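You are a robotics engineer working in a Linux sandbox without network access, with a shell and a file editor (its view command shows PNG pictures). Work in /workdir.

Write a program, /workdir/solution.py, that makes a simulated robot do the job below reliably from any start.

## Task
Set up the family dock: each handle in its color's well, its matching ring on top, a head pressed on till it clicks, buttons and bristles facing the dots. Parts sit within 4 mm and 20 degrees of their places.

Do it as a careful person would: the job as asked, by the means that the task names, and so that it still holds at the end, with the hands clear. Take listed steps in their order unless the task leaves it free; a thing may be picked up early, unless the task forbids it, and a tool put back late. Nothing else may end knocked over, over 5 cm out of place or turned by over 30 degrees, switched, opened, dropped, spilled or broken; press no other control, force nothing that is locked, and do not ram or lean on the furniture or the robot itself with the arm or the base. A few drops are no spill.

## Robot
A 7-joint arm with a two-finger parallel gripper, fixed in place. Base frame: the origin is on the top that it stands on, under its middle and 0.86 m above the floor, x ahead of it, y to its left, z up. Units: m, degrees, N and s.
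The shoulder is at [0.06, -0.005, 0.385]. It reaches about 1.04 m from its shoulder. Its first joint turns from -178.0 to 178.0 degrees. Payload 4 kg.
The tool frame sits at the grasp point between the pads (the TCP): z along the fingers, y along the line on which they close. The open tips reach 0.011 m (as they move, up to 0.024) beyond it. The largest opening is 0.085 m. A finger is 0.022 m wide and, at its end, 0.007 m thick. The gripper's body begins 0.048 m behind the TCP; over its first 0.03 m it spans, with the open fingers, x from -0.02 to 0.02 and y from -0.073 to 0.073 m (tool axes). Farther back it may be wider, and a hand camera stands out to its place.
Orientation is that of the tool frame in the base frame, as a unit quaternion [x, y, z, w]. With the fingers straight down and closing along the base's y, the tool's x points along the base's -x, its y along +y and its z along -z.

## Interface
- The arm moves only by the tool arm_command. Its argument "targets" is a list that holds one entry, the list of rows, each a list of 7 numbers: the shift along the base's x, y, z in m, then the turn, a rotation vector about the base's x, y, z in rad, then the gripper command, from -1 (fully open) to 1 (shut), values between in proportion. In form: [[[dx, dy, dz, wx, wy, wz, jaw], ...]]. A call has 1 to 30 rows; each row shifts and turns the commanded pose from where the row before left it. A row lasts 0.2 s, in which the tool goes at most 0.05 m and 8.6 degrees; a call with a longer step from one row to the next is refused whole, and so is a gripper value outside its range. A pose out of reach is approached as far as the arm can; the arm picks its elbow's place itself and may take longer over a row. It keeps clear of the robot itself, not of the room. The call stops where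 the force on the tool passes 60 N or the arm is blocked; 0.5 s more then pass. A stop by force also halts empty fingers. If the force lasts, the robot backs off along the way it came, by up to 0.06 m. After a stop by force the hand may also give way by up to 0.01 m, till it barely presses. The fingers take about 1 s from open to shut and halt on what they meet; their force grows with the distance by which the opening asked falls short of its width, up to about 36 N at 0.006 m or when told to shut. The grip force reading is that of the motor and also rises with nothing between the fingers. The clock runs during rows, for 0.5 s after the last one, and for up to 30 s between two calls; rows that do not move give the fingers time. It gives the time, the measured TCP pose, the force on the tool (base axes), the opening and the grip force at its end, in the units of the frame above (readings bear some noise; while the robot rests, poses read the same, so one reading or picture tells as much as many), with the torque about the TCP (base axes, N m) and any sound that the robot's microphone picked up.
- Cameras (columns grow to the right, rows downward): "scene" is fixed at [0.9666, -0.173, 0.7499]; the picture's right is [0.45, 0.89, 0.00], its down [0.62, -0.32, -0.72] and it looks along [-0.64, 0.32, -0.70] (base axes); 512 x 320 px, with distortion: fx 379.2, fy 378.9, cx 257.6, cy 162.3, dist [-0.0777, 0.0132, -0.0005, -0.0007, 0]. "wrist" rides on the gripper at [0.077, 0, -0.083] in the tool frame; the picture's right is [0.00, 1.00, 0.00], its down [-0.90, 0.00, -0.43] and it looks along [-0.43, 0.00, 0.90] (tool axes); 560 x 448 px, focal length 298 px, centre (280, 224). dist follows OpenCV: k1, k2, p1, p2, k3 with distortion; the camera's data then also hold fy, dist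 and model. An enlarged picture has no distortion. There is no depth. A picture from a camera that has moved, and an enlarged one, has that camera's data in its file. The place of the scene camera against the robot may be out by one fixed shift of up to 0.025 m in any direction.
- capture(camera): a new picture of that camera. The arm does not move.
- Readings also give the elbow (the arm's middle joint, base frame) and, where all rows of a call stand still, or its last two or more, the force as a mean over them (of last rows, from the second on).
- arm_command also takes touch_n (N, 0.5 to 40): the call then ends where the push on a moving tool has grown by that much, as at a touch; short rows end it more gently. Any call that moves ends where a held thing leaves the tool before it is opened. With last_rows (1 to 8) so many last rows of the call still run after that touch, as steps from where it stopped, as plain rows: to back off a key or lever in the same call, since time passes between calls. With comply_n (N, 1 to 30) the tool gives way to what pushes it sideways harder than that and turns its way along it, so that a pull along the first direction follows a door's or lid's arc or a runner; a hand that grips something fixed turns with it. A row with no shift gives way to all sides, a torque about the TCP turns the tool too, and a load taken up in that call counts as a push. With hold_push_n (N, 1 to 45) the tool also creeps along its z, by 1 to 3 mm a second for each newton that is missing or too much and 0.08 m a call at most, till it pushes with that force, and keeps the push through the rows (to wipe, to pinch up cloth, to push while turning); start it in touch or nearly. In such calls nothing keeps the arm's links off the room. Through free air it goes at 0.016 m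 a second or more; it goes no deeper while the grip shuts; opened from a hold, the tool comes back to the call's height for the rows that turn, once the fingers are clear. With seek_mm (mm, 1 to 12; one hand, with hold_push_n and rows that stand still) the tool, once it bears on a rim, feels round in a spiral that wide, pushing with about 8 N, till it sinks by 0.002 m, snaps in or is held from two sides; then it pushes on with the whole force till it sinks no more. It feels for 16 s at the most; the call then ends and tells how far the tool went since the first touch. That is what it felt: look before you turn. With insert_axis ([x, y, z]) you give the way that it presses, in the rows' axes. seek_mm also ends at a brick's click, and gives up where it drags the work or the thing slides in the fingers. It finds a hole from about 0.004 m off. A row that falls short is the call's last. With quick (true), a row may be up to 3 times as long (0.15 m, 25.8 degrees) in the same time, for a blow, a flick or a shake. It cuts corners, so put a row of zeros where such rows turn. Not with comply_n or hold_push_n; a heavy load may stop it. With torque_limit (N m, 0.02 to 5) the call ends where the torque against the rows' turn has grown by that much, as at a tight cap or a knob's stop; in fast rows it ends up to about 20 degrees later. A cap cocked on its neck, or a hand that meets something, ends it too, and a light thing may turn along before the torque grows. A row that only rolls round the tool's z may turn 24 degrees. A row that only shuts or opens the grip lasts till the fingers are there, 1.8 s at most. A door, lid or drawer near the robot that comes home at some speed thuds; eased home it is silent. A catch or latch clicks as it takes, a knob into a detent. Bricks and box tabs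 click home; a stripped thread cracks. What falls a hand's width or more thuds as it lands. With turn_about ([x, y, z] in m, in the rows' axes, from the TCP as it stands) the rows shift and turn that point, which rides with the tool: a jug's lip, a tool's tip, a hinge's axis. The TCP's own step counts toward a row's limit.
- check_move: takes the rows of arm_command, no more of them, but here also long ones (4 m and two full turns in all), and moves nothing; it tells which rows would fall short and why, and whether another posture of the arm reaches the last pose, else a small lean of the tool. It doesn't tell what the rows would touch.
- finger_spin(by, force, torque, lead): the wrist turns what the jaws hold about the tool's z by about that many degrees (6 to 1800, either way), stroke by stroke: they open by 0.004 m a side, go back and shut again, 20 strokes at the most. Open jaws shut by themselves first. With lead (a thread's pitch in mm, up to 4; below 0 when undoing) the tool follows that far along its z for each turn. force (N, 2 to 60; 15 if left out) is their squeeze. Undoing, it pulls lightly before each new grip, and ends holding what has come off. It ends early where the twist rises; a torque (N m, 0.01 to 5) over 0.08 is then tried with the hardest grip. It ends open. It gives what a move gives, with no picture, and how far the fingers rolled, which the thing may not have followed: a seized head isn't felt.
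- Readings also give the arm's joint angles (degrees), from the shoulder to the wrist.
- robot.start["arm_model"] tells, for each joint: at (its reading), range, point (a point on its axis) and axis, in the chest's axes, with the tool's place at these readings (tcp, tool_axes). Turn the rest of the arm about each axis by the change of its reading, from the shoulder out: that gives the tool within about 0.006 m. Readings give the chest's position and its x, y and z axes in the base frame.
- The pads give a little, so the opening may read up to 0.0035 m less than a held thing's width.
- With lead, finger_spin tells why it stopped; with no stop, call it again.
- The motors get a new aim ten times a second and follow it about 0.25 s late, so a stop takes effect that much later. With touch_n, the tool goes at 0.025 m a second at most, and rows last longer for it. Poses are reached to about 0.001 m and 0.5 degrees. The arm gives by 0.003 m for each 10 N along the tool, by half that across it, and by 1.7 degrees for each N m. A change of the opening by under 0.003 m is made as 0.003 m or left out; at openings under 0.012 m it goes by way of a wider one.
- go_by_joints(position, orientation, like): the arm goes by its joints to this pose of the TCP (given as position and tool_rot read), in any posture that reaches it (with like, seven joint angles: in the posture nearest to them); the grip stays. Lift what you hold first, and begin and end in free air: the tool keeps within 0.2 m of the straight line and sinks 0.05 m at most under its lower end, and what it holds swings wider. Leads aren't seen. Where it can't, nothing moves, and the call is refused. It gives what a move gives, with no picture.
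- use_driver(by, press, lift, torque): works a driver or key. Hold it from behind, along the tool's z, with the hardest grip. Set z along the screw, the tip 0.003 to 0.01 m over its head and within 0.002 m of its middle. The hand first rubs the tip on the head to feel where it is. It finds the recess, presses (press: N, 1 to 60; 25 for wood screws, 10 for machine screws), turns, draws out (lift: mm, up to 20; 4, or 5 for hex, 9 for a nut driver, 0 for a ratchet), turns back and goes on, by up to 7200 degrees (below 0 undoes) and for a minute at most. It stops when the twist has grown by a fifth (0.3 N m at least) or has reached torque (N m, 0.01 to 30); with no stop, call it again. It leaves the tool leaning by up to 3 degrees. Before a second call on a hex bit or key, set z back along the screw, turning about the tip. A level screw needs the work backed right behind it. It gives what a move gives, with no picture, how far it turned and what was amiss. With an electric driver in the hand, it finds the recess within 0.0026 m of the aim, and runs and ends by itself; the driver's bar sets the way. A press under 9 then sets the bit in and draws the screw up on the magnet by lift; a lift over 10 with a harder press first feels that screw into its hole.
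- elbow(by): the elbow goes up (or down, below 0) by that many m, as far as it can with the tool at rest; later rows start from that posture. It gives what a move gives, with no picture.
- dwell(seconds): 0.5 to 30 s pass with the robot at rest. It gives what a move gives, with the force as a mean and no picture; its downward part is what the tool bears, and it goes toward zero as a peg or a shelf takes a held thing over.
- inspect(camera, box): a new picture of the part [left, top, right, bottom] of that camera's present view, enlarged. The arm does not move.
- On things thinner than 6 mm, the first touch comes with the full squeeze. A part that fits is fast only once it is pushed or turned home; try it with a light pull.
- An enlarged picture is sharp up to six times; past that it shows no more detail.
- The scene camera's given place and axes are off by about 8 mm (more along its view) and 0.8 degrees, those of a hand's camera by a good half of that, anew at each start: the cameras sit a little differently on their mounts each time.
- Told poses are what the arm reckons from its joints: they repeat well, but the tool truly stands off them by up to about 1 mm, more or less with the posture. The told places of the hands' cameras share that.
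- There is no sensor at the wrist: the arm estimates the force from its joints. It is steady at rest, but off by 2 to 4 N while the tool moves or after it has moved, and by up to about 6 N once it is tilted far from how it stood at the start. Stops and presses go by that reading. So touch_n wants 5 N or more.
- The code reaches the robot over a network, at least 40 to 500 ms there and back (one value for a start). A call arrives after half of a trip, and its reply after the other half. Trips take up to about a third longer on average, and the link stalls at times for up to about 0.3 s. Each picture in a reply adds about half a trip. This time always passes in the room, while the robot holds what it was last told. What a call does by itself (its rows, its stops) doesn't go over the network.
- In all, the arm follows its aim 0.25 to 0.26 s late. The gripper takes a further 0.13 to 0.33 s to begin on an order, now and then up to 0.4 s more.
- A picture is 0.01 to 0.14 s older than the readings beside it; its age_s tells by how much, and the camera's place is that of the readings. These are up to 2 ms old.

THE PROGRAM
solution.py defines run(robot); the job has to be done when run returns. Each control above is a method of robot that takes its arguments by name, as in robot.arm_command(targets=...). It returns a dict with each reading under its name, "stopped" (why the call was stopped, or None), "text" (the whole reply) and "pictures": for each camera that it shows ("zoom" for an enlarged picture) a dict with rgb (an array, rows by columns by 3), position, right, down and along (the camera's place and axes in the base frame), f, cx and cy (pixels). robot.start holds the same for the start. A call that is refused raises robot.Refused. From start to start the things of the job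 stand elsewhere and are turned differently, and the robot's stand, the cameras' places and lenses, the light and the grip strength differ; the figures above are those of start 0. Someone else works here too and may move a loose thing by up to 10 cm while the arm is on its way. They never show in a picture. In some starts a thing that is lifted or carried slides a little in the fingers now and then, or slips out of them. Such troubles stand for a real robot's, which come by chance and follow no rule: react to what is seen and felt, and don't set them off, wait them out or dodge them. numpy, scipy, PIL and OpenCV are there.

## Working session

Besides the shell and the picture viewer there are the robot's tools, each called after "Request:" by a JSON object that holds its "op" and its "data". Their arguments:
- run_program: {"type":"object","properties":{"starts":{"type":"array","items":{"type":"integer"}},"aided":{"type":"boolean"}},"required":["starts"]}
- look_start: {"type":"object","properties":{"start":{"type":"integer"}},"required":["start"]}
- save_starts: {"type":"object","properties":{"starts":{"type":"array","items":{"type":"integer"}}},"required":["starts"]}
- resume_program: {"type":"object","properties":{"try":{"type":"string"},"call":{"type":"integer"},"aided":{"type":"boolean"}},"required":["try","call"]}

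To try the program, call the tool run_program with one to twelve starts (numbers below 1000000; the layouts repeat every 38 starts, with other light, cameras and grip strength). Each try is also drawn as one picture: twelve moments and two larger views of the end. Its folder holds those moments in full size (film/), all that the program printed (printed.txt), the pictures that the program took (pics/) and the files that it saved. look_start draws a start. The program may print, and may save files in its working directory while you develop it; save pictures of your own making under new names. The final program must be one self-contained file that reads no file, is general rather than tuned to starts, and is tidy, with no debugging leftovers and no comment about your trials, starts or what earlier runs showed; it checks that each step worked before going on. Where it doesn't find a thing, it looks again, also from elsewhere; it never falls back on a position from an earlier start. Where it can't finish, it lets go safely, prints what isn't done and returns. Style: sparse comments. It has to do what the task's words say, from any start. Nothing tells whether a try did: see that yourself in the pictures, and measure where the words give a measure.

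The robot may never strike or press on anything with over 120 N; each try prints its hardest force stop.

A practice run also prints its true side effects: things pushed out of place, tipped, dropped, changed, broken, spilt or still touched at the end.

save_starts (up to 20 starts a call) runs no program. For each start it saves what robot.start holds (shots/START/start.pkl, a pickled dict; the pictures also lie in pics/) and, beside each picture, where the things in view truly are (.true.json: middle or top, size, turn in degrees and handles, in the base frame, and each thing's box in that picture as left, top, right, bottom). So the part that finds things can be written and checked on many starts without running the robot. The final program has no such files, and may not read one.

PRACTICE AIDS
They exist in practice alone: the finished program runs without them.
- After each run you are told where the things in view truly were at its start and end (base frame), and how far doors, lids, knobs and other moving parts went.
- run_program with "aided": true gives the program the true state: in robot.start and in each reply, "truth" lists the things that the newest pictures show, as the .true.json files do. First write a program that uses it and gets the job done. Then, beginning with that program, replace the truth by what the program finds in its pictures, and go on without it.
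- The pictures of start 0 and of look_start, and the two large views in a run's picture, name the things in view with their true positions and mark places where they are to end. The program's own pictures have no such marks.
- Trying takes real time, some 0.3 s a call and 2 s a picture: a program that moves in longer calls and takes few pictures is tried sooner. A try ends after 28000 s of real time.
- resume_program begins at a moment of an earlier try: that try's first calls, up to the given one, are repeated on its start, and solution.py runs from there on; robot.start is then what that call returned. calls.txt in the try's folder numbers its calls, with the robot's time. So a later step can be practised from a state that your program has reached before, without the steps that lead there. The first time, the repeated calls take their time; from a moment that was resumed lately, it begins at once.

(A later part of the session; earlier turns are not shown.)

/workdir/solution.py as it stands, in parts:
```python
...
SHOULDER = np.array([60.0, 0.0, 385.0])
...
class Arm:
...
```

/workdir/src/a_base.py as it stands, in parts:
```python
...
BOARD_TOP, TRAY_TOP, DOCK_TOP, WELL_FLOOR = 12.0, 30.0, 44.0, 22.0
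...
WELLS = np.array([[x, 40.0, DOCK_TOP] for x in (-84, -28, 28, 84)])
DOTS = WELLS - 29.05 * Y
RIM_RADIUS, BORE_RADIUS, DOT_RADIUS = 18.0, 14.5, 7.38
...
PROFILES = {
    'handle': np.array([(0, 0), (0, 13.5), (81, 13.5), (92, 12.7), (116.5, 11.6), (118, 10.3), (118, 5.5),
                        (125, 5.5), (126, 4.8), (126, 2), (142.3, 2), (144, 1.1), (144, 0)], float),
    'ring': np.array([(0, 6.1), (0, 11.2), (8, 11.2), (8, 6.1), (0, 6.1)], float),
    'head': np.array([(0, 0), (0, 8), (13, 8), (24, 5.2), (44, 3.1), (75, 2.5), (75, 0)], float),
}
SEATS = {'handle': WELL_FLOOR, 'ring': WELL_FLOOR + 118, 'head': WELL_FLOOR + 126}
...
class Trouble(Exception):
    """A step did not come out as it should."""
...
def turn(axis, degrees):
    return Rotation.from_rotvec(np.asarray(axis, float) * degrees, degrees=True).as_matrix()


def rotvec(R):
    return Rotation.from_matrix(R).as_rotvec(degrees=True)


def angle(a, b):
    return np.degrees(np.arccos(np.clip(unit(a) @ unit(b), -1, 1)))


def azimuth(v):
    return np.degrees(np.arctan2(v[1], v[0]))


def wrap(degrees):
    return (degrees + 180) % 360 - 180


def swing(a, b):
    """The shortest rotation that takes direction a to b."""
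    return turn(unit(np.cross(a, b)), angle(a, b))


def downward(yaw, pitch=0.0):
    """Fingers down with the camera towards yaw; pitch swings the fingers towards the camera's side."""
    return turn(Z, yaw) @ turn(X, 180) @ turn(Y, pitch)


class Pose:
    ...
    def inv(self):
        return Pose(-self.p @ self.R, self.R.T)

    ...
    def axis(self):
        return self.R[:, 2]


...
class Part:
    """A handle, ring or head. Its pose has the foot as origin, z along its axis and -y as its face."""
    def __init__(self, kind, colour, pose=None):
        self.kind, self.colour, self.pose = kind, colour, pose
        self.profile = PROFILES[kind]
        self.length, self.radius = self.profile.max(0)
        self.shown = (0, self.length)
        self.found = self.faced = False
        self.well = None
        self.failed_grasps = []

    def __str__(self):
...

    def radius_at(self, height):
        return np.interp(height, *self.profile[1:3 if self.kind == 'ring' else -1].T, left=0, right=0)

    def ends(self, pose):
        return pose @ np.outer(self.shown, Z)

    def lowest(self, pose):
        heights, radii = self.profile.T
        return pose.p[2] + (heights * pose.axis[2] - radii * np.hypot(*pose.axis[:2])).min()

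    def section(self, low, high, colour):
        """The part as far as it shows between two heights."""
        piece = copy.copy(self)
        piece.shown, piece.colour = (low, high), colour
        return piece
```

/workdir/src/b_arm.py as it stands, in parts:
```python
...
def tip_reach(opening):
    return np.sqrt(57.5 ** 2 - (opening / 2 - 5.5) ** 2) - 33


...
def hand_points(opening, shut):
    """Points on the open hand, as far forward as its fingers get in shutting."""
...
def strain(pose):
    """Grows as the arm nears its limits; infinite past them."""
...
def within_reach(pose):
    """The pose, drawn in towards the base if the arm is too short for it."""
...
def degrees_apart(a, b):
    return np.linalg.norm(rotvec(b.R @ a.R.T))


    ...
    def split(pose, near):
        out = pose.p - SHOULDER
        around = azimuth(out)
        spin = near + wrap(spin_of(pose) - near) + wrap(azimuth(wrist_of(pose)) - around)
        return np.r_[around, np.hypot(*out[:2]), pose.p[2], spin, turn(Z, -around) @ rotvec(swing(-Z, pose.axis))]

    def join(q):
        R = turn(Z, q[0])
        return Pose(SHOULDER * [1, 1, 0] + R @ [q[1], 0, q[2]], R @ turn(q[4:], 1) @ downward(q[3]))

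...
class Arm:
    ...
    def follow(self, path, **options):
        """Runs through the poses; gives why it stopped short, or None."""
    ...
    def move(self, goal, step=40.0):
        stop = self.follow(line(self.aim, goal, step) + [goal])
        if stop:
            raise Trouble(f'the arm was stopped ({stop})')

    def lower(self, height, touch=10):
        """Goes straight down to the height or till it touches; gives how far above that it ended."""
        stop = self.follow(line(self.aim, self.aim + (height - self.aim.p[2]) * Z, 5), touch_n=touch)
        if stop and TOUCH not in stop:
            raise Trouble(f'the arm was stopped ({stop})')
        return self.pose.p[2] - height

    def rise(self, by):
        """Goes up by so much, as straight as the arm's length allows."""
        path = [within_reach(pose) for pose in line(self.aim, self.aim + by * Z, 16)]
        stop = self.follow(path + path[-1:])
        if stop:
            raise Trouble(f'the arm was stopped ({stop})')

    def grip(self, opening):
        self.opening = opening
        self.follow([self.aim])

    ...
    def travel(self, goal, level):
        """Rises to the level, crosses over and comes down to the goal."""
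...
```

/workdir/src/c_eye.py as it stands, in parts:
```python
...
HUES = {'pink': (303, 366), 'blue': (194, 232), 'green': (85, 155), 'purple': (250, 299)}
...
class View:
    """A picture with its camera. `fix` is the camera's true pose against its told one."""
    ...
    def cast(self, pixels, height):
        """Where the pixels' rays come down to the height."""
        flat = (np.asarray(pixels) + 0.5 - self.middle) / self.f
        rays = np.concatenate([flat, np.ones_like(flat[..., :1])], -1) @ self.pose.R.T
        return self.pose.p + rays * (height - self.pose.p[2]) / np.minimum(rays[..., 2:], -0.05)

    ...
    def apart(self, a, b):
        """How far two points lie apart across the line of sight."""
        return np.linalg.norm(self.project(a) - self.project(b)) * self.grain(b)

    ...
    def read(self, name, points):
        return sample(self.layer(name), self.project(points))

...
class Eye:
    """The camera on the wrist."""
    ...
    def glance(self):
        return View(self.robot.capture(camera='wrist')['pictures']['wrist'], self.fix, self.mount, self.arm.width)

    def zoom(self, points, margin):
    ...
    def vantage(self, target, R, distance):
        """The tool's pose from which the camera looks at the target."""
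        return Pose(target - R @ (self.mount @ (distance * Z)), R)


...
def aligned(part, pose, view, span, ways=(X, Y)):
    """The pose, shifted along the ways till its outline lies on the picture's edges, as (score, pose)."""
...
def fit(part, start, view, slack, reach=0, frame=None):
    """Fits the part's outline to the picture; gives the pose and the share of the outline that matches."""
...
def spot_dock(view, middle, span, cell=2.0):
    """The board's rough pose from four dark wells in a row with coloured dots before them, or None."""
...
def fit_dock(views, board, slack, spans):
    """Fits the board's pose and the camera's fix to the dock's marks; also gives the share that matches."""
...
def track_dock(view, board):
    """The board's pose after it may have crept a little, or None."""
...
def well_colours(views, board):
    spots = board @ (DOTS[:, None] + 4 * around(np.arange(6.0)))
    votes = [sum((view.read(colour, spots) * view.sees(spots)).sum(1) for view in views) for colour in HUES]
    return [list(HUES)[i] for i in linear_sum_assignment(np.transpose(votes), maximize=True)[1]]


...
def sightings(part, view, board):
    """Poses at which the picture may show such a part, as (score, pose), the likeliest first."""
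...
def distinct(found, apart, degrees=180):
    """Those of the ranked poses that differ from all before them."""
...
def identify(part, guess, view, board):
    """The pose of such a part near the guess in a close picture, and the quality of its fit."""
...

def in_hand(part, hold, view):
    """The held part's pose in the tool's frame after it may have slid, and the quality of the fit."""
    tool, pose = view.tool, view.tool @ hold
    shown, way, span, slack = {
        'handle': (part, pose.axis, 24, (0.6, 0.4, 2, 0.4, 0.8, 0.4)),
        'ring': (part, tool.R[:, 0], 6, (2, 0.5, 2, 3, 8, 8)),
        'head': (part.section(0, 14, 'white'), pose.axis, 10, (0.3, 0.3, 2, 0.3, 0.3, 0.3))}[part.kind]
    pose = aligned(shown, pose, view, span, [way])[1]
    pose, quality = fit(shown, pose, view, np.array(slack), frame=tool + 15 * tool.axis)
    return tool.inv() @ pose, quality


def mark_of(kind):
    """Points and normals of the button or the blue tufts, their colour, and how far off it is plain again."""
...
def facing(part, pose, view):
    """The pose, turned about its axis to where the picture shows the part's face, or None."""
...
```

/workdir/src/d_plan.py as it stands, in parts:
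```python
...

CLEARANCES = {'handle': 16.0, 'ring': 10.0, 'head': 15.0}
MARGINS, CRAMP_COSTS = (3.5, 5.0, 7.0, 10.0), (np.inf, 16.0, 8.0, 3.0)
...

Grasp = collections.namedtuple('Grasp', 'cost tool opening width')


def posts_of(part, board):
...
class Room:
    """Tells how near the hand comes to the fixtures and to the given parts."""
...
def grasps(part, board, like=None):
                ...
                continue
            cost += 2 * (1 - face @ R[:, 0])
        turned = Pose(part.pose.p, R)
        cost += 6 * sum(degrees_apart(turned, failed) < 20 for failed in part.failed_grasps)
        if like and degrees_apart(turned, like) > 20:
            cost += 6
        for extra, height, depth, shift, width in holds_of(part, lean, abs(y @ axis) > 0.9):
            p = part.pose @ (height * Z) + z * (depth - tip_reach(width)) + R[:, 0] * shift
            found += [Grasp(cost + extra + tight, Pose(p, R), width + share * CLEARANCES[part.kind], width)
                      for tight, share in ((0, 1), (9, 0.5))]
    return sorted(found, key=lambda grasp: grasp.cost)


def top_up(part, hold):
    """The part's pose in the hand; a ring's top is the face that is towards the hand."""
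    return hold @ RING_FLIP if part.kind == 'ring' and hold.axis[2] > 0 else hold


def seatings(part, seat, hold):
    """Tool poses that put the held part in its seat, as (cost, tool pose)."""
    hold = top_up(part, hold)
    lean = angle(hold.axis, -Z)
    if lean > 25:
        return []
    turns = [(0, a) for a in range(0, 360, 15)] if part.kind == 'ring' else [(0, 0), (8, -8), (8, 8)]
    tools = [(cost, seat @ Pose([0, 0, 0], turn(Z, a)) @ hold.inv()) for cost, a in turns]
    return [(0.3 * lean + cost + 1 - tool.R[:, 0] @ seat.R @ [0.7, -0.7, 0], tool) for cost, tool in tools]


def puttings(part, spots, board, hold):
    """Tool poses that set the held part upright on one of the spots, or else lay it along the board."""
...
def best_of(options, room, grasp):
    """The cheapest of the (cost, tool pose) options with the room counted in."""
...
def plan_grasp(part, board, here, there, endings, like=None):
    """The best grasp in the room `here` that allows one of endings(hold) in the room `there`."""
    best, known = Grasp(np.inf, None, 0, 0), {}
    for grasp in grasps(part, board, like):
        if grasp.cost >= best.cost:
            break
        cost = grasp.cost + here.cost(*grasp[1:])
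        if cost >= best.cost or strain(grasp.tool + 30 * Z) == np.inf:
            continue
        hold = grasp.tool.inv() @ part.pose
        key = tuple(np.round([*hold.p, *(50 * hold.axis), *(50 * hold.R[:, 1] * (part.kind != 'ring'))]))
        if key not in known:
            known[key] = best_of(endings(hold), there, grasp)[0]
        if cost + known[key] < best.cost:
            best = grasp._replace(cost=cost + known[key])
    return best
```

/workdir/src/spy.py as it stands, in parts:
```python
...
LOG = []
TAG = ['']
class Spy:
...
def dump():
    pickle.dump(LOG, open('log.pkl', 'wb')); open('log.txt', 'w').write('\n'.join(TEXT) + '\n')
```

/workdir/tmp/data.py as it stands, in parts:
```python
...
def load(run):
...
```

```bash
cd /workdir && python3 - <<'E'
p='src/a_base.py'; s=open(p).read()
s=s.replace("""        self.found = self.faced = False
        self.well = None
        self.failed_grasps = []
""","""        self.forget()
""").replace("self.kind, self.colour, self.pose = kind, colour, pose\n","self.kind, self.colour = kind, colour\n")
s=s.replace("""        self.forget()
""","""        self.pose, self.faced, self.well, self.flaw, self.failed_grasps = pose, False, None, None, []
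""")
s=s.replace("""    def radius_at(self, height):""","""    def forget(self):
        self.pose, self.faced, self.well, self.flaw = None, False, None, None

    def distance_to(self, point):
        return np.linalg.norm((np.linspace(*self.ends(self.pose), 12) - point)[:, :2], axis=1).min()

    def radius_at(self, height):""")
open(p,'w').write(s)
p='src/d_plan.py'; s=open(p).read()
s=s.replace('''def seatings(part, seat, hold):''','''def gripped(part, grasp, tool):
    """The part's pose in the hand once the pads have squared and centred it."""
    hold = tool.inv() @ part.pose
    if part.kind == 'ring':
        pivot = hold @ (4 * Z)
    else:
        pivot = hold.p + hold.axis * (hold.axis @ ((tip_reach(grasp.width) - 8) * Z - hold.p))
    along = hold.axis * (Y if abs(hold.axis[1]) > 0.7 else X + Z)
    return top_up(part, Pose(pivot * (X + Z), swing(hold.axis, along)) @ (hold + -pivot))


def seatings(part, seat, hold):''')
open(p,'w').write(s)
E
cat > src/e_job.py <<'E'
# ---------------------------------------------------------------- the job

KINDS = list(PROFILES)
LEAST_QUALITY = {'handle': 0.5, 'ring': 0.6, 'head': 0.75}
# Heights over its seat at which a part may first touch, and under which it has gone in; the touch's force.
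ENTRIES = {'handle': (22, 12, 10), 'ring': (26, 3.5, 8), 'head': (18, 16, 6)}
NUDGES = np.array([(0, 0), (1.6, 0), (-1.6, 0), (0, 1.4), (0, -1.4), (3.2, 0), (-3.2, 0), (1.6, 1.4), (-1.6, -1.4),
                   (1.6, -1.4), (-1.6, 1.4)]) @ [X, Y]
# Views of the dock as yaw, pitch and distance; places of the camera with yaw and pitch for finding parts.
DOCK_VIEWS = [(-90, 0, 280), (-25, 15, 330), (50, 0, 280), (130, 10, 330), (-90, -10, 340)]
LOOKOUTS = [((0, -50, 420), -90, 10), ((-170, -50, 420), -90, 10), ((190, -50, 420), -90, 10),
            ((-140, 150, 400), 90, 15), ((120, 150, 400), 90, 15), ((-140, -230, 400), -90, 15),
            ((140, -230, 400), -90, 15), ((-290, 60, 380), 150, 20), ((330, 20, 380), 0, 15),
            ((0, 110, 360), 0, 20), ((-60, -130, 330), 0, 10), ((330, -180, 400), -60, 20)]
SPOTS = np.array([(x, y, 0.0) for y in (-160, -225) for x in (60, 0, 120, -60, 180, -120, 240)])


class Job:
    def __init__(self, robot):
        self.robot = robot
        self.arm = Arm(robot)
        self.eye = Eye(robot, self.arm)
        self.board = self.colours = None
        self.parts = [Part(kind, 'white' if kind == 'head' else colour) for kind in KINDS for colour in HUES]
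        self.held = self.hold = self.grasp = None
        self.tries, self.failures = collections.Counter(), collections.Counter()

    def placed(self, *without):
        return [part for part in self.parts if part.pose and part is not self.held and part not in without]

    def stack(self, well):
        return [part for part in self.parts if part.well == well]

    def room(self, *without):
        return Room(self.board, self.placed(*without))

    def seat(self, kind, well):
        return self.board @ Pose([*WELLS[well, :2], SEATS[kind]])

    def free_spots(self, part):
        return [spot for spot in self.board @ SPOTS
                if all(other.distance_to(spot) > 50 + part.length / 3 for other in self.placed(part))][:3]

    # Moving and looking

    def go(self, goal):
        """Travels with the hand and what it holds above everything else."""
        top = max([170] + [part.ends(part.pose)[:, 2].max() for part in self.placed()])
        turns = [Pose([0, 0, 0], pose.R) for pose in (self.arm.aim, goal)]
        lows = [(tool @ hand_points(40, 0))[:, 2].min() for tool in turns]
        lows += [self.held.lowest(tool @ self.hold) for tool in turns if self.held]
        self.arm.travel(goal, top - min(lows) + 22)

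    def look_from(self, point, yaw, pitch, distance=0):
        """Takes the camera to the point on the board, or to that distance from it; tells whether it could."""
        room = self.room()
        for swivel in (0, 20, -20, 45, -45):
            tool = within_reach(self.eye.vantage(self.board @ point, self.board.R @ downward(yaw + swivel, pitch), distance))
            if room.cost(tool, 60, 60) < 8:
                self.arm.opening = 60
                try:
                    self.go(tool)
                    return True
                except (Trouble, self.robot.Refused) as trouble:
                    print(f'A view was left out: {trouble}')
        return False

    def dock_guesses(self):
        yield spot_dock(View(self.robot.start['pictures']['scene']), SHOULDER, 850)
        for around_base in (30, 70, -10, -50, -85):
            self.go(Pose(SHOULDER + turn(Z, around_base) @ [370, 0, 10], downward(around_base, 30)))
            view = self.eye.glance()
            yield spot_dock(view, view.cast(view.size / 2, DOCK_TOP), 400)

    def find_dock(self):
        """Finds the dock and its colours, and how the camera sits on the hand."""
        for self.board in filter(None, self.dock_guesses()):
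            if not self.look_from(*LOOKOUTS[0]):
                continue
            self.board = spot_dock(self.eye.glance(), self.board @ WELLS.mean(0), 200)
            views = [self.eye.zoom(self.board @ np.r_[WELLS, DOTS], 22) for way in DOCK_VIEWS
                     if self.board and self.look_from(WELLS.mean(0), *way)]
            if len(views) > 2:
                slack = np.r_[30, 30, 1, 1e-3, 1e-3, 5, 6, 6, 6, 0.6, 0.6, 0.6]
                self.board, fix, share = fit_dock(views, self.board, slack, (18, 18, 2, 1.2, 0.8))
                if share > 0.7:
                    self.eye.fix, self.colours = fix, well_colours(views, self.board)
                    return
        raise Trouble('the dock was not found')

    def observe(self, part, guess):
        """Takes a close look at the guess and notes the part's pose; tells whether it is there."""
        view = self.eye.zoom(part.ends(guess), 22)
        pose, quality = identify(part, guess, view, self.board)
        if quality < LEAST_QUALITY[part.kind] or self.is_another(part, pose, view):
            part.forget()
            return False
        faced = part.kind != 'ring' and facing(part, pose, view)
        if part.faced and np.abs(part.ends(pose) - part.ends(part.pose)).max() < 6:
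            faced = faced or Pose(pose.p, swing(part.pose.axis, pose.axis) @ part.pose.R)
        part.pose, part.faced = faced or pose, bool(faced)
        return True

    def is_another(self, part, pose, view):
        return any(view.apart(pose @ (part.length / 2 * Z), other.centre) < 12
                   for other in self.placed(part) if str(other) == str(part))

    def guesses(self, part, view):
        """Where the part may be in the view, those on or near the board first."""
        ranked = []
        for score, pose in sightings(part, view, self.board):
            x, y, _ = self.board.inv() @ pose @ (part.length / 2 * Z)
            if -370 < y < 240 and abs(x) < 560:
                ranked.append((score - 0.002 * np.hypot(max(abs(x) - 290, 0), max(abs(y) - 125, 0)), pose))
        ranked = sorted((entry for entry in ranked if entry[0] > 0.2), key=lambda entry: -entry[0])
        yield from (pose for pose in distinct(ranked, 12 + part.length / 3) if not self.is_another(part, pose, view))

    def search(self, wanted):
        """Looks from one place after another till the wanted parts are found."""
        for lookout in LOOKOUTS:
            missing = [part for part in wanted if not part.pose]
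            if missing and self.look_from(*lookout):
                view, pools = self.eye.glance(), {}
                for part in missing:
                    pool = pools.setdefault(str(part), self.guesses(part, view))
                    any(self.observe(part, guess) for guess in itertools.islice(pool, 3))

    def find_face(self, part):
        """Goes round an upright part till its button or bristles show."""
        mark = self.board.inv() @ part.pose @ mark_of(part.kind)[0].mean(0)
        for yaw in (-90, 0, 90, 180, -45, 45, 135, -135):
            if self.look_from(mark, yaw, -15, 260):
                view = self.eye.zoom(part.ends(part.pose), 16)
                faced = facing(part, upright_fit(part, part.pose, view)[0], view)
                if faced:
                    part.pose, part.faced = Pose(part.pose.p, faced.R), True
                    return
        raise Trouble(f'the face of the {part} does not show')

    # Handling

    def plan(self, part, well, like=None, without=()):
        """The grasp for putting the part into the well, or, with no well, for setting it aside."""
        here = self.room(part, *without)
        if well is None:
            there, endings = here, functools.partial(puttings, part, self.free_spots(part), self.board)
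        elif part.tilt < 15:
            there, endings = self.room(part, *self.stack(well)), functools.partial(seatings, part, self.seat(part.kind, well))
        else:
            return NO_GRASP
        return plan_grasp(part, self.board, here, there, endings, like)

    def approach(self, part, well):
        """Hovers over the part and looks again, till the grasp fits what is there."""
        grasp = self.plan(part, well)
        for _ in range(5):
            if not grasp.tool:
                break
            hover = next(grasp.tool + h * Z for h in (75, 60, 45, 30) if strain(grasp.tool + h * Z) < np.inf)
            part.failed_grasps.append(grasp.tool)
            self.arm.opening = grasp.opening
            self.go(hover)
            part.failed_grasps.pop()
            if not self.observe(part, part.pose):
                raise Trouble(f'the {part} is no longer where it was')
            if well is not None and part.kind != 'ring' and part.tilt < 15 and not part.faced:
                self.find_face(part)
            grasp = self.plan(part, well, hover)
            if grasp.tool and degrees_apart(self.arm.aim, grasp.tool) < 20 and np.hypot(*(self.arm.aim.p - grasp.tool.p)[:2]) < 15:
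                return grasp
        raise Trouble(f'the hand cannot get at the {part}')

    def pick(self, part, well=None):
        arm, grasp = self.arm, self.approach(part, well)
        part.failed_grasps.append(grasp.tool)
        arm.opening = grasp.opening
        arm.move(Pose([*grasp.tool.p[:2], arm.aim.p[2]], grasp.tool.R))
        if arm.lower(grasp.tool.p[2]) > 2.5:
            raise Trouble(f'something is in the way at the {part}')
        arm.grip(0)
        self.held, self.hold, self.grasp = part, gripped(part, grasp, arm.pose), grasp._replace(tool=arm.aim)
        part.well = None
        self.check_grip()
        arm.rise(32)
        self.check_grip()
        part.failed_grasps.clear()

    def check_grip(self):
        if abs(self.arm.width - self.grasp.width) > 3.5:
            raise Trouble(f'the {self.held} does not sit right in the fingers')

    def measure_hold(self):
        """Looks how the part sits in the fingers now; tells whether it could be made out."""
        view = self.eye.zoom(self.held.ends(self.arm.pose @ self.hold), 12)
        hold, quality = in_hand(self.held, self.hold, view)
        if quality > 0.3:
            self.hold = hold
        return quality > 0.3

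    def release(self):
        arm = self.arm
        self.held = None
        arm.grip(self.grasp.opening)
        arm.move(arm.aim + -15 * arm.aim.axis, 15)
        arm.rise(65)

    def set_down(self):
        """Puts the held part on a free spot: upright or flat if the grasp allows it."""
        part, arm, room = self.held, self.arm, self.room()
        spots = self.free_spots(part)
        tool = best_of(puttings(part, spots, self.board, self.hold), room, self.grasp)[1]
        if not tool:
            raise Trouble(f'there is no room for the {part}')
        self.go(tool + 45 * Z)
        self.measure_hold()
        tool = min((option[1] for option in puttings(part, spots, self.board, self.hold)), default=tool,
                   key=lambda option: np.linalg.norm(option.p - tool.p) + 3 * degrees_apart(option, tool))
        arm.move(Pose([*tool.p[:2], arm.aim.p[2]], tool.R))
        arm.lower(tool.p[2] - (0 if part.kind == 'ring' else 3), 8)
        pose = arm.pose @ self.hold
        self.release()
        part.pose = Pose([*pose.p[:2], self.board.p[2]], self.board.R) if part.kind == 'ring' else pose
        part.faced, part.flaw = False, None
        self.observe(part, part.pose)

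    def set_aside(self, part):
        if not self.plan(part, None).tool:
            near = sorted((other for other in self.placed(part) if other.well is None or len(self.stack(other.well)) == 1),
                          key=lambda other: other.distance_to(part.centre))
            blocker = next((other for other in near[:3] if self.plan(part, None, without=[other]).tool), None)
            if blocker:
                self.pick(blocker)
                self.set_down()
        self.pick(part)
        self.set_down()

    # Seating

    def sight_seat(self, kind, well):
        """The seat of the held part as the camera sees it from over the well."""
        tip = self.seat(kind, well).p + ENTRIES[kind][0] * Z
        view = self.eye.zoom(np.array([tip, tip - (22 if kind == 'handle' else 42) * Z]), 22)
        self.board = track_dock(view, self.board) or self.board
        seat = self.seat(kind, well)
        if kind == 'handle':
            return seat
        handle, foot = self.stack(well)[0], self.seat('handle', well)
        top = handle.section(124.9, 144, 'white')
        pose, quality = fit(top, aligned(top, foot, view, 4)[1], view, np.r_[3, 3, [1e-3] * 4])
        if quality > 0.7:
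            return seat + (pose.p - foot.p)
        if upright_fit(handle.section(0, 118, handle.colour), foot, view)[1] < 0.25:
            handle.forget()
            raise Trouble(f'the {handle} is not in its well')
        return seat

    def insert(self, kind, tool):
        """Lowers the held part into place; where it stands on an edge, tries a little to the side."""
        arm, (entry, inside_below, touch) = self.arm, ENTRIES[kind]
        for nudge in NUDGES:
            goal = tool + nudge @ tool.R.T * (X + Y)
            arm.move(goal + (entry + 4) * Z)
            for _ in range(2):
                if arm.lower(goal.p[2] - 6, touch) - 6 < inside_below:
                    return
            arm.move(goal + (entry + 4) * Z)
            self.check_grip()
        raise Trouble(f'the {self.held} does not go in')

    def press(self, floor, most):
        """Pushes down step by step till it clicks, the force is reached or the tool is at the floor."""
        arm = self.arm
        start, clicked = arm.force[2], False
        for _ in range(15):
            stop = arm.follow([arm.aim + -3 * Z])
            clicked = 'snap' in arm.heard
            if stop or clicked or arm.force[2] - start > most or arm.pose.p[2] < floor:
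                break
        arm.follow([arm.aim + (arm.pose.p[2] + 1 - arm.aim.p[2]) * Z] * 2) if arm.pose.p[2] - arm.aim.p[2] < 40 else None
        return clicked

    def press_top(self, part):
        """Pushes a head home with the shut fingertips."""
        arm = self.arm
        tool = Pose(part.pose @ ((part.length + tip_reach(0)) * Z), downward(azimuth(arm.aim.R[:, 0])))
        arm.rise(25)
        arm.grip(0)
        arm.move(Pose([*tool.p[:2], arm.aim.p[2]], tool.R))
        arm.lower(tool.p[2] - 3, 8)
        clicked = self.press(tool.p[2] - 4, 48)
        arm.rise(25)
        arm.grip(40)
        return clicked

    def install(self, part, well):
        arm, kind = self.arm, part.kind
        self.pick(part, well)
        tool = best_of(seatings(part, self.seat(kind, well), self.hold), self.room(*self.stack(well)), self.grasp)[1]
        if not tool:
            raise Trouble(f'the {part} cannot be seated as it is held')
        self.go(tool + (ENTRIES[kind][0] + 45) * Z)
        self.check_grip()
        if not self.measure_hold():
            raise Trouble(f'the {part} has shifted in the fingers')
        seat = self.sight_seat(kind, well)
        R = swing(tool.R @ self.hold.axis, Z) @ tool.R
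        tool = Pose(seat.p - R @ self.hold.p, R)
        self.insert(kind, tool)
        clicked = kind != 'head' or self.press(tool.p[2] - 3, 40)
        self.release()
        part.pose, part.well = seat, well
        if not clicked:
            clicked = self.press_top(part)
        self.check(part)
        if part.well is not None and not clicked:
            part.flaw = 'did not click'
        if part.well is None or part.flaw:
            raise Trouble(f'the {part} {part.flaw or "is not in its seat"}')

    def check(self, part):
        """Looks at a seated part and notes what is wrong with it."""
        shown = part.section(0, 118, part.colour) if part.kind == 'handle' else part
        view = self.eye.zoom(part.ends(part.pose), 16)
        pose, quality = upright_fit(shown, part.pose, view)
        if quality < 0.25:
            part.forget()
            return
        part.flaw = None
        if pose.p[2] - self.seat(part.kind, part.well).p[2] > 4:
            part.pose, part.flaw = pose, 'is not all the way down'
        if part.kind != 'ring':
            faced = facing(part, pose, view)
            if faced:
                part.pose, part.faced = Pose(part.pose.p, faced.R), True
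            else:
                self.find_face(part)
            if angle(part.pose.R[:, 1], self.board.R[:, 1]) > 14:
                part.flaw = 'does not face its dot'

    # The order of things

    def clear_the_way(self):
        """Sets aside the rings that the handles would block once they are docked."""
        docked = [Part('handle', colour, self.seat('handle', well)) for well, colour in enumerate(self.colours)]
        for ring in (part for part in self.placed() if part.kind == 'ring' and part.pose):
            room = Room(self.board, docked + [part for part in self.placed(ring) if part.kind != 'handle'])
            endings = functools.partial(puttings, ring, self.free_spots(ring), self.board)
            later = plan_grasp(ring, self.board, room, room, endings).cost
            for _ in range(3):
                if later < 15 or not ring.pose or self.plan(ring, None).cost >= later - 8:
                    break
                if self.attempt(self.set_aside, ring):
                    break

    def next_task(self):
        """The kind of part and the well to see to next, or None."""
        tasks = []
        for well in range(len(WELLS)):
            stack = self.stack(well)
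            kinds = [part.kind for part in stack]
            redo = bool(stack and stack[-1].flaw and len(stack) < len(KINDS))
            if kinds == KINDS[:len(kinds)] and len(kinds) - redo < len(KINDS):
                tasks.append((KINDS[len(kinds) - redo], well))
        tasks = [task for task in tasks if self.tries[task] < 14]
        return min(tasks, default=None, key=lambda task: (KINDS.index(task[0]), self.failures[task],
                                                          -task[1] if task[0] == 'head' else task[1]))

    def advance(self, kind, well):
        """Does the next thing that gets a part of that kind into the well."""
        fitting = [part for part in self.parts if part.kind == kind and part.well in (None, well)
                   and part.colour in ('white', self.colours[well])]
        if not any(part.pose for part in fitting):
            self.search(fitting)
        found = [part for part in fitting if part.pose]
        if not found:
            self.tries[kind, well] += 6
            raise Trouble(f'the {fitting[0]} was not found')
        cost, part = min(((self.plan(part, well).cost, part) for part in found), key=lambda pair: pair[0])
        stray = next((other for other in self.placed(part) if other.well is None
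                      and other.distance_to(self.seat(kind, well).p) < other.radius + BORE_RADIUS), None)
        if stray and kind == 'handle':
            self.set_aside(stray)
        elif cost < 25 or cost < self.plan(part, None).cost + 10:
            self.install(part, well)
        else:
            self.set_aside(part)

    def let_go(self):
        """Empties the hand without dropping anything, and draws it back."""
        arm, part = self.arm, self.held
        if part:
            arm.grip(0)
        if not part:
            arm.rise(60)
        elif arm.width < 2.5:
            self.release()
            for other in self.parts:
                if other.well is None:
                    other.forget()
        elif np.hypot(*(arm.pose.p - self.grasp.tool.p)[:2]) < 5 and degrees_apart(arm.pose, self.grasp.tool) < 5:
            arm.lower(self.grasp.tool.p[2], 8)
            self.release()
        else:
            self.set_down()

    def attempt(self, action, *arguments):
        """Runs the action and tells whether it worked; if not, frees the hand and looks for what went astray."""
        known = self.placed()
        try:
            action(*arguments)
            return True
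        except (Trouble, self.robot.Refused) as trouble:
            print(f'Trouble: {trouble}')
        for _ in range(4):
            try:
                self.let_go()
                break
            except (Trouble, self.robot.Refused) as trouble:
                print(f'Trouble in letting go: {trouble}')
        else:
            if self.held:
                self.held.forget()
                self.release()
        self.search(known)
        return False

    def review(self):
        """Looks the whole dock over from the front."""
        for part in self.placed():
            if part.well is not None:
                if not self.look_from(WELLS.mean(0) + 80 * Z, -90, -15, 330):
                    return
                self.check(part)

    def work(self):
        self.find_dock()
        self.search(self.parts)
        self.clear_the_way()
        for _ in range(3):
            while task := self.next_task():
                self.tries[task] += 1
                self.failures[task] += not self.attempt(self.advance, *task)
            self.attempt(self.review)
            if not self.next_task():
                break

    def report(self):
        open_points = [f'the {part} {part.flaw or "is not in place"}' for part in self.parts if part.well is None or part.flaw]
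        print('Not done: ' + '; '.join(open_points) if open_points else 'The dock is set up.')


def run(robot):
    job = Job(robot)
    try:
        job.work()
    except (Trouble, robot.Refused) as trouble:
        print(f'Stopped: {trouble}')
    job.report()
E
python3 - <<'E'
p='/workdir/src/c_eye.py'; s=open(p).read()
s=s.replace('''def in_hand(part, hold, view):''','''def upright_fit(part, guess, view):
    """Fits a part that stands where it is thought to, but maybe higher."""
    return fit(part, aligned(part, guess, view, 10, [Z])[1], view, np.r_[1, 1, 3, 0.7, 0.7, 1e-3], 2)


def in_hand(part, hold, view):''')
open(p,'w').write(s)
p='/workdir/src/d_plan.py'; s=open(p).read()
s=s.replace("Grasp = collections.namedtuple('Grasp', 'cost tool opening width')\n","Grasp = collections.namedtuple('Grasp', 'cost tool opening width')\nNO_GRASP = Grasp(np.inf, None, 0, 0)\n").replace("best, known = Grasp(np.inf, None, 0, 0), {}","best, known = NO_GRASP, {}")
open(p,'w').write(s)
E
```

```text
(no output)
```

```bash
cd /workdir && python3 - <<'E'
p='src/d_plan.py'; s=open(p).read()
s=s.replace("CLEARANCES = {'handle': 16.0, 'ring': 10.0, 'head': 15.0}","CLEARANCES = {'handle': (16.0, 8.0), 'ring': (10.0, 5.0), 'head': (15.0,)}")
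s=s.replace("""Grasp(cost + extra + tight, Pose(p, R), width + share * CLEARANCES[part.kind], width)
                      for tight, share in ((0, 1), (9, 0.5))]""","""Grasp(cost + extra + 9 * i, Pose(p, R), width + clearance, width)
                      for i, clearance in enumerate(CLEARANCES[part.kind])]""")
open(p,'w').write(s)
p='src/c_eye.py'; s=open(p).read()
s=s.replace("(part, pose.axis, 24, (0.6","(part, pose.axis, 36, (0.6")
open(p,'w').write(s)
p='src/e_job.py'; s=open(p).read()
def rep(a,b):
    global s
    assert s.count(a)==1,(s.count(a),a)
    s=s.replace(a,b)
rep("""                    any(self.observe(part, guess) for guess in itertools.islice(pool, 3))
""","""                    for guess in itertools.islice(pool, 3):
                        if self.observe(part, guess):
                            break
""")
rep("""            part.failed_grasps.pop()
            if not self.observe(part, part.pose):
                raise Trouble(f'the {part} is no longer where it was')
""","""            if not self.observe(part, part.pose):
                raise Trouble(f'the {part} is no longer where it was')
            part.failed_grasps.pop()
""")
rep("""        arm.follow([arm.aim + (arm.pose.p[2] + 1 - arm.aim.p[2]) * Z] * 2) if arm.pose.p[2] - arm.aim.p[2] < 40 else None
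""","""        arm.move(Pose([*arm.aim.p[:2], arm.pose.p[2] + 1], arm.aim.R))
""")
rep("""        clicked = self.press(tool.p[2] - 4, 48)
        arm.rise(25)
        arm.grip(40)
        return clicked
""","""        self.press(tool.p[2] - 4, 48)
        arm.rise(25)
        arm.grip(40)
""")
rep("""        tool = Pose(part.pose @ ((part.length + tip_reach(0)) * Z), downward(azimuth(arm.aim.R[:, 0])))
""","""        top = np.r_[part.pose.p[:2], self.seat('head', part.well).p[2] + part.length]
        tool = Pose(top + tip_reach(0) * Z, downward(azimuth(arm.aim.R[:, 0])))
""")
rep("""        arm.rise(25)
        arm.grip(0)
        arm.move(Pose([*tool.p[:2], arm.aim.p[2]], tool.R))
        arm.lower(tool.p[2] - 3, 8)
""","""        self.go(tool + 25 * Z)
        arm.grip(0)
        arm.lower(tool.p[2] - 3, 8)
""")
rep("""        if not clicked:
            clicked = self.press_top(part)
        self.check(part)
        if part.well is not None and not clicked:
            part.flaw = 'did not click'
""","""        self.check(part)
        if kind == 'head' and part.pose and (not clicked or part.flaw == TOO_HIGH):
            self.press_top(part)
            self.check(part)
""")
rep("part.pose, part.flaw = pose, 'is not all the way down'","part.pose, part.flaw = pose, TOO_HIGH")
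rep("SPOTS = ","TOO_HIGH, TURNED = 'is not all the way down', 'does not face its dot'\nSPOTS = ")
rep("part.flaw = 'does not face its dot'","part.flaw = TURNED")
s=s.replace("arm.move(goal + (entry + 4) * Z)","arm.move(goal + (entry + 8) * Z)")
rep("""        else:
            self.set_down()

""","""        else:
            self.measure_hold()
            self.set_down()

""")
rep("""                self.held.forget()
                self.release()""","""                self.held.forget()
                self.arm.lower(self.board.p[2], 8)
                self.release()""")
open(p,'w').write(s)
E
cat > src/dev.py <<'E'


# ---- development logging only
import time as _t, traceback as _tb
def _fmt(x):
    if isinstance(x, Pose): return f"P{(JOB[0].board.inv() @ x).p if JOB[0].board else x.p}"
    if isinstance(x, float): return f'{x:.2f}'
    if isinstance(x, tuple): return '(' + ' '.join(map(_fmt, x)) + ')'
    if isinstance(x, list): return f'[{len(x)}]'
    return str(x)
JOB = [None]; DEPTH = [0]
def _truth(part, near):
    name = {'handle': part.colour + ' brush', 'ring': part.colour + ' marker', 'head': 'brush head'}[part.kind]
    ts = [t for t in JOB[0].robot.fresh if name in t['name']]
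    return min(ts, key=lambda t: np.linalg.norm(np.array(t['centre']) * 1e3 - near), default=None)
def _cmp(part, pose):
    if pose is None: return 'none'
    B = JOB[0].board; c = pose @ (part.length / 2 * Z); t = _truth(part, c)
    s = f"c{B.inv() @ c} t{angle(pose.axis, Z):.0f} y{wrap(azimuth(pose.R[:, 0]) - azimuth(B.R[:, 0])):.0f}"
    if t: s += f" | true d{(np.array(t['centre']) * 1e3 - c) @ B.R} t{t['tilt']} y{wrap(t['yaw'] - azimuth(B.R[:, 0])):.0f}"
    return s
def _log(*a): say(JOB[0].robot.n, ' ' * DEPTH[0], *a)
def _wrapm(cls, name, after=None, quiet=False):
    f = getattr(cls, name)
    def g(self, *a, **k):
        if not quiet: _log(name, *map(_fmt, a)); TAG[0] = ' '.join([name, *[str(x) for x in a if isinstance(x, (Part, str))]])
        DEPTH[0] += 1
        try: r = f(self, *a, **k)
        except Exception as e:
            if not getattr(e, 'seen', 0): _log('!!', type(e).__name__, str(e)[:200]); e.seen = 1
            raise
        finally: DEPTH[0] -= 1
        if after: _log(' ', name, '->', after(self, r, *a))
        return r
    setattr(cls, name, g)
def _wrapf(name, after):
    f = globals()[name]
    def g(*a, **k):
        r = f(*a, **k); _log(name, after(r, *a)); return r
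    globals()[name] = g
_wrapf('identify', lambda r, part, guess, *a: f'{part} q{r[1]:.2f} {_cmp(part, r[0])}')
_wrapf('in_hand', lambda r, part, hold, view: f'{part} q{r[1]:.2f} d{r[0].p - hold.p} a{angle(r[0].axis, hold.axis):.1f} {_cmp(part, view.tool @ r[0])}')
_wrapf('upright_fit', lambda r, part, guess, view: f'{part} q{r[1]:.2f} d{r[0].p - guess.p} {_cmp(part, r[0])}')
_wrapf('facing', lambda r, part, pose, view: r and round(wrap(azimuth(r.R[:, 0]) - azimuth(JOB[0].board.R[:, 0]))))
_fit = fit
def fit(part, *a, **k):
    r = _fit(part, *a, **k)
    if part.shown[0] > 100: _log('top', f'q{r[1]:.2f}', _cmp(JOB[0].stack(int(np.argmin(np.linalg.norm(JOB[0].board @ WELLS - r[0].p, axis=1))))[0], r[0]))
    return r
for _n in ('search', 'find_face', 'set_down', 'set_aside', 'install', 'press_top', 'check', 'let_go', 'review', 'clear_the_way', 'approach', 'measure_hold', 'sight_seat'):
    _wrapm(Job, _n, quiet=_n in ('approach',), after=(lambda s, r, part, well: f"cost {r.cost:.0f} yaw {azimuth((s.board.inv() @ r.tool).R[:, 0]):.0f} lean {angle(r.tool.axis, -Z):.0f} open {r.opening} at {r.tool.inv() @ part.centre} q{s.arm.joints.round()}") if _n == 'approach' else None)
_wrapm(Job, 'find_dock', lambda s, r: f'{s.board.p} {azimuth(s.board.R[:, 0]):.1f} fix {s.eye.fix.p} {rotvec(s.eye.fix.R)} {s.colours}')
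_wrapm(Job, 'press', lambda s, r, floor, most: f'{r} z{s.arm.pose.p[2] - floor - 3:.1f} ' + ' '.join(f"{d['position'][2] * 1e3 - floor - 3:.1f}:{d['wrist_force'][2]:.0f}" for n, name, tag, kw, d in LOG if tag == 'press' and n > PRESS[0] and 'position' in d) + (PRESS.__setitem__(0, s.robot.n) or ''))
PRESS = [0]
_wrapm(Arm, 'lower', lambda s, r, *a: f'{r:.1f} side {(s.pose.p - s.aim.p)[:2]} F{s.force} w{s.width:.1f}', quiet=True)
_wrapm(Arm, 'grip', lambda s, r, o: f'{o} w{s.width:.1f}', quiet=True)
_wrapm(Arm, 'unwind')
_say = say
def say(*a):
    if a and a[0] == '   #':
        if a[3] and 'changed by as much' in a[3] and not a[4]: return
        a = (a[1], '   #', str(a[3])[:90], *a[4:])
    _say(*a)
_Job = Job
class Job(_Job):
    def __init__(s, robot): JOB[0] = s; _Job.__init__(s, robot)
_run = run
def run(robot):
    t0 = _t.process_time()
    try: _run(Spy(robot))
    except Exception: say(_tb.format_exc()); raise
    finally: say('cpu', round(_t.process_time() - t0)); dump()
E
cat > build.sh <<'E'
#!/bin/sh
# usage: build.sh [dev]
cd /workdir
{ cat src/a_base.py; echo; echo; cat src/b_arm.py src/c_eye.py; echo; echo; cat src/d_plan.py src/e_job.py; } | python3 -c "
import sys,re
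s=sys.stdin.read(); sys.stdout.write(re.sub(r'\n{4,}','\n\n\n',s).rstrip()+'\n')" > solution.py
if [ "$1" = dev ]; then { echo; cat src/spy.py src/dev.py; } >> solution.py; fi
python3 -c "import ast;ast.parse(open('solution.py').read())" && wc -l solution.py
E
chmod +x build.sh; ./build.sh dev; python3 -c "
exec(open('solution.py').read())
import pickle,json
HP=dict(zip(HUES,[(-170,-45),(-170,50),(-235,50),(-235,-45)]))
out=[]
for s in range(40):
    st=pickle.load(open(f'shots/{s}/start.pkl','rb'))
    b=spot_dock(View(st['pictures']['scene']),SHOULDER,850)
    p=[t for t in json.load(open(f'shots/{s}/pics/000_scene.true.json'))['things'] if 'handle' in t['name']][0]; R=turn(Z,p['yaw'])
    B=Pose(np.array([*p['centre'][:2],0])*1e3-R@[*HP[p['name'].split()[0]],0],R)
    out.append(f'{s}:'+('None' if b is None else f'{np.linalg.norm((b.p-B.p)[:2]):.0f}/{degrees_apart(b,B):.0f}'))
print(*out)"
```

```text
1581 solution.py
0:10/0 1:31/2 2:25/0 3:19/0 4:16/0 5:13/0 6:14/0 7:25/0 8:43/2 9:40/2 10:7/0 11:22/0 12:14/1 13:10/0 14:30/0 15:25/0 16:12/0 17:31/2 18:31/0 19:33/0 20:1/0 21:29/0 22:30/0 23:9/0 24:42/0 25:13/2 26:17/0 27:16/0 28:19/0 29:17/0 30:7/0 31:20/0 32:52/0 33:28/0 34:30/0 35:25/1 36:8/0 37:4/0 38:12/2 39:6/0
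```

```bash
cd /workdir && cat build.sh && wc -l src/*.py && cat src/a_base.py
```

```text
#!/bin/sh
# usage: build.sh [dev]
cd /workdir
{ cat src/a_base.py; echo; echo; cat src/b_arm.py src/c_eye.py; echo; echo; cat src/d_plan.py src/e_job.py; } | python3 -c "
import sys,re
s=sys.stdin.read(); sys.stdout.write(re.sub(r'\n{4,}','\n\n\n',s).rstrip()+'\n')" > solution.py
if [ "$1" = dev ]; then { echo; cat src/spy.py src/dev.py; } >> solution.py; fi
python3 -c "import ast;ast.parse(open('solution.py').read())" && wc -l solution.py
  159 src/a_base.py
  191 src/b_arm.py
  489 src/c_eye.py
  181 src/d_plan.py
   72 src/dev.py
  461 src/e_job.py
   27 src/spy.py
  201 src/stub.py
 1781 total
"""Sets up the family dock: handles into their wells, rings onto the handles, heads pressed on.

Lengths are in mm and angles in degrees. The board's frame has x along the dock and -y towards the dots.
"""
import collections
import copy
import functools
import itertools

import cv2
import numpy as np
from scipy.optimize import linear_sum_assignment
from scipy.spatial.transform import Rotation

X, Y, Z = np.eye(3)

BOARD_TOP, TRAY_TOP, DOCK_TOP, WELL_FLOOR = 12.0, 30.0, 44.0, 22.0
LEVELS = np.array([0, BOARD_TOP, WELL_FLOOR, TRAY_TOP, DOCK_TOP])
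WELLS = np.array([[x, 40.0, DOCK_TOP] for x in (-84, -28, 28, 84)])
DOTS = WELLS - 29.05 * Y
RIM_RADIUS, BORE_RADIUS, DOT_RADIUS = 18.0, 14.5, 7.38

# Outlines of the parts as (height over the foot, radius).
PROFILES = {
    'handle': np.array([(0, 0), (0, 13.5), (81, 13.5), (92, 12.7), (116.5, 11.6), (118, 10.3), (118, 5.5),
                        (125, 5.5), (126, 4.8), (126, 2), (142.3, 2), (144, 1.1), (144, 0)], float),
    'ring': np.array([(0, 6.1), (0, 11.2), (8, 11.2), (8, 6.1), (0, 6.1)], float),
    'head': np.array([(0, 0), (0, 8), (13, 8), (24, 5.2), (44, 3.1), (75, 2.5), (75, 0)], float),
}
SEATS = {'handle': WELL_FLOOR, 'ring': WELL_FLOOR + 118, 'head': WELL_FLOOR + 126}

# What the hand keeps off, in the board's frame: x, y, half length, half width, rounding, top, slack.
FIXTURES = np.array([
    (0, 0, 2000, 2000, 0, 0, 3),
    (0, 0, 270, 100, 0, BOARD_TOP, 3),
    (-202.5, 2.5, 65.5, 80.5, 0, TRAY_TOP, 2),
    (0, 32.7, 118, 33, 0, DOCK_TOP, 2),
    *[(x, -67, 0, 0, 5, 22, 2) for x in (-80, -30, 20, 70)],
    (-390, 200, 96, 115, 0, 15, 2),
    (-390, 250, 96, 115, 0, 90, 0),
    (-180, 250, 71, 50, 0, 52, 0),
    (-20, 205, 60, 65, 0, 64, 0),
    (16, 241, 0, 0, 14, 88, 0),
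    (160, 220, 60, 80, 0, 43, 0),
    (152, 228, 0, 0, 53, 150, 0),
    (455, 240, 50, 60, 0, 300, 0),
    (490, -35, 0, 0, 43, 90, 0),
    (0, 700, 2000, 460, 0, 2000, 0),
], float)
# The robot's own plate and post, as boxes in the base frame.
STAND = np.array([[(-90, -130, -50), (130, 217, 105)], [(-95, 130, -50), (-15, 210, 2000)]])


class Trouble(Exception):
    """A step did not come out as it should."""


def unit(v):
    return v / (np.linalg.norm(v, axis=-1, keepdims=True) + 1e-12)


def turn(axis, degrees):
    return Rotation.from_rotvec(np.asarray(axis, float) * degrees, degrees=True).as_matrix()


def rotvec(R):
    return Rotation.from_matrix(R).as_rotvec(degrees=True)


def angle(a, b):
    return np.degrees(np.arccos(np.clip(unit(a) @ unit(b), -1, 1)))


def azimuth(v):
    return np.degrees(np.arctan2(v[1], v[0]))


def wrap(degrees):
    return (degrees + 180) % 360 - 180


def swing(a, b):
    """The shortest rotation that takes direction a to b."""
    return turn(unit(np.cross(a, b)), angle(a, b))


def downward(yaw, pitch=0.0):
    """Fingers down with the camera towards yaw; pitch swings the fingers towards the camera's side."""
    return turn(Z, yaw) @ turn(X, 180) @ turn(Y, pitch)


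class Pose:
    def __init__(self, p, R=None):
        self.p = np.array(p, float)
        self.R = np.eye(3) if R is None else R

    def __matmul__(self, other):
        if isinstance(other, Pose):
            return Pose(self @ other.p, self.R @ other.R)
        return np.asarray(other) @ self.R.T + self.p

    def __add__(self, shift):
        return Pose(self.p + shift, self.R)

    def inv(self):
        return Pose(-self.p @ self.R, self.R.T)

    @property
    def axis(self):
        return self.R[:, 2]


RING_FLIP = Pose(8 * Z, turn(X, 180))


class Part:
    """A handle, ring or head. Its pose has the foot as origin, z along its axis and -y as its face."""

    def __init__(self, kind, colour, pose=None):
        self.kind, self.colour = kind, colour
        self.profile = PROFILES[kind]
        self.length, self.radius = self.profile.max(0)
        self.shown = (0, self.length)
        self.pose, self.faced, self.well, self.flaw, self.failed_grasps = pose, False, None, None, []

    def __str__(self):
        return f'{self.colour} {self.kind}'

    @property
    def centre(self):
        return self.pose @ (self.length / 2 * Z)

    @property
    def tilt(self):
        return angle(self.pose.axis, Z)

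    def forget(self):
        self.pose, self.faced, self.well, self.flaw = None, False, None, None

    def distance_to(self, point):
        return np.linalg.norm((np.linspace(*self.ends(self.pose), 12) - point)[:, :2], axis=1).min()

    def radius_at(self, height):
        return np.interp(height, *self.profile[1:3 if self.kind == 'ring' else -1].T, left=0, right=0)

    def ends(self, pose):
        return pose @ np.outer(self.shown, Z)

    def lowest(self, pose):
        heights, radii = self.profile.T
        return pose.p[2] + (heights * pose.axis[2] - radii * np.hypot(*pose.axis[:2])).min()

    def section(self, low, high, colour):
        """The part as far as it shows between two heights."""
        piece = copy.copy(self)
        piece.shown, piece.colour = (low, high), colour
        return piece
```

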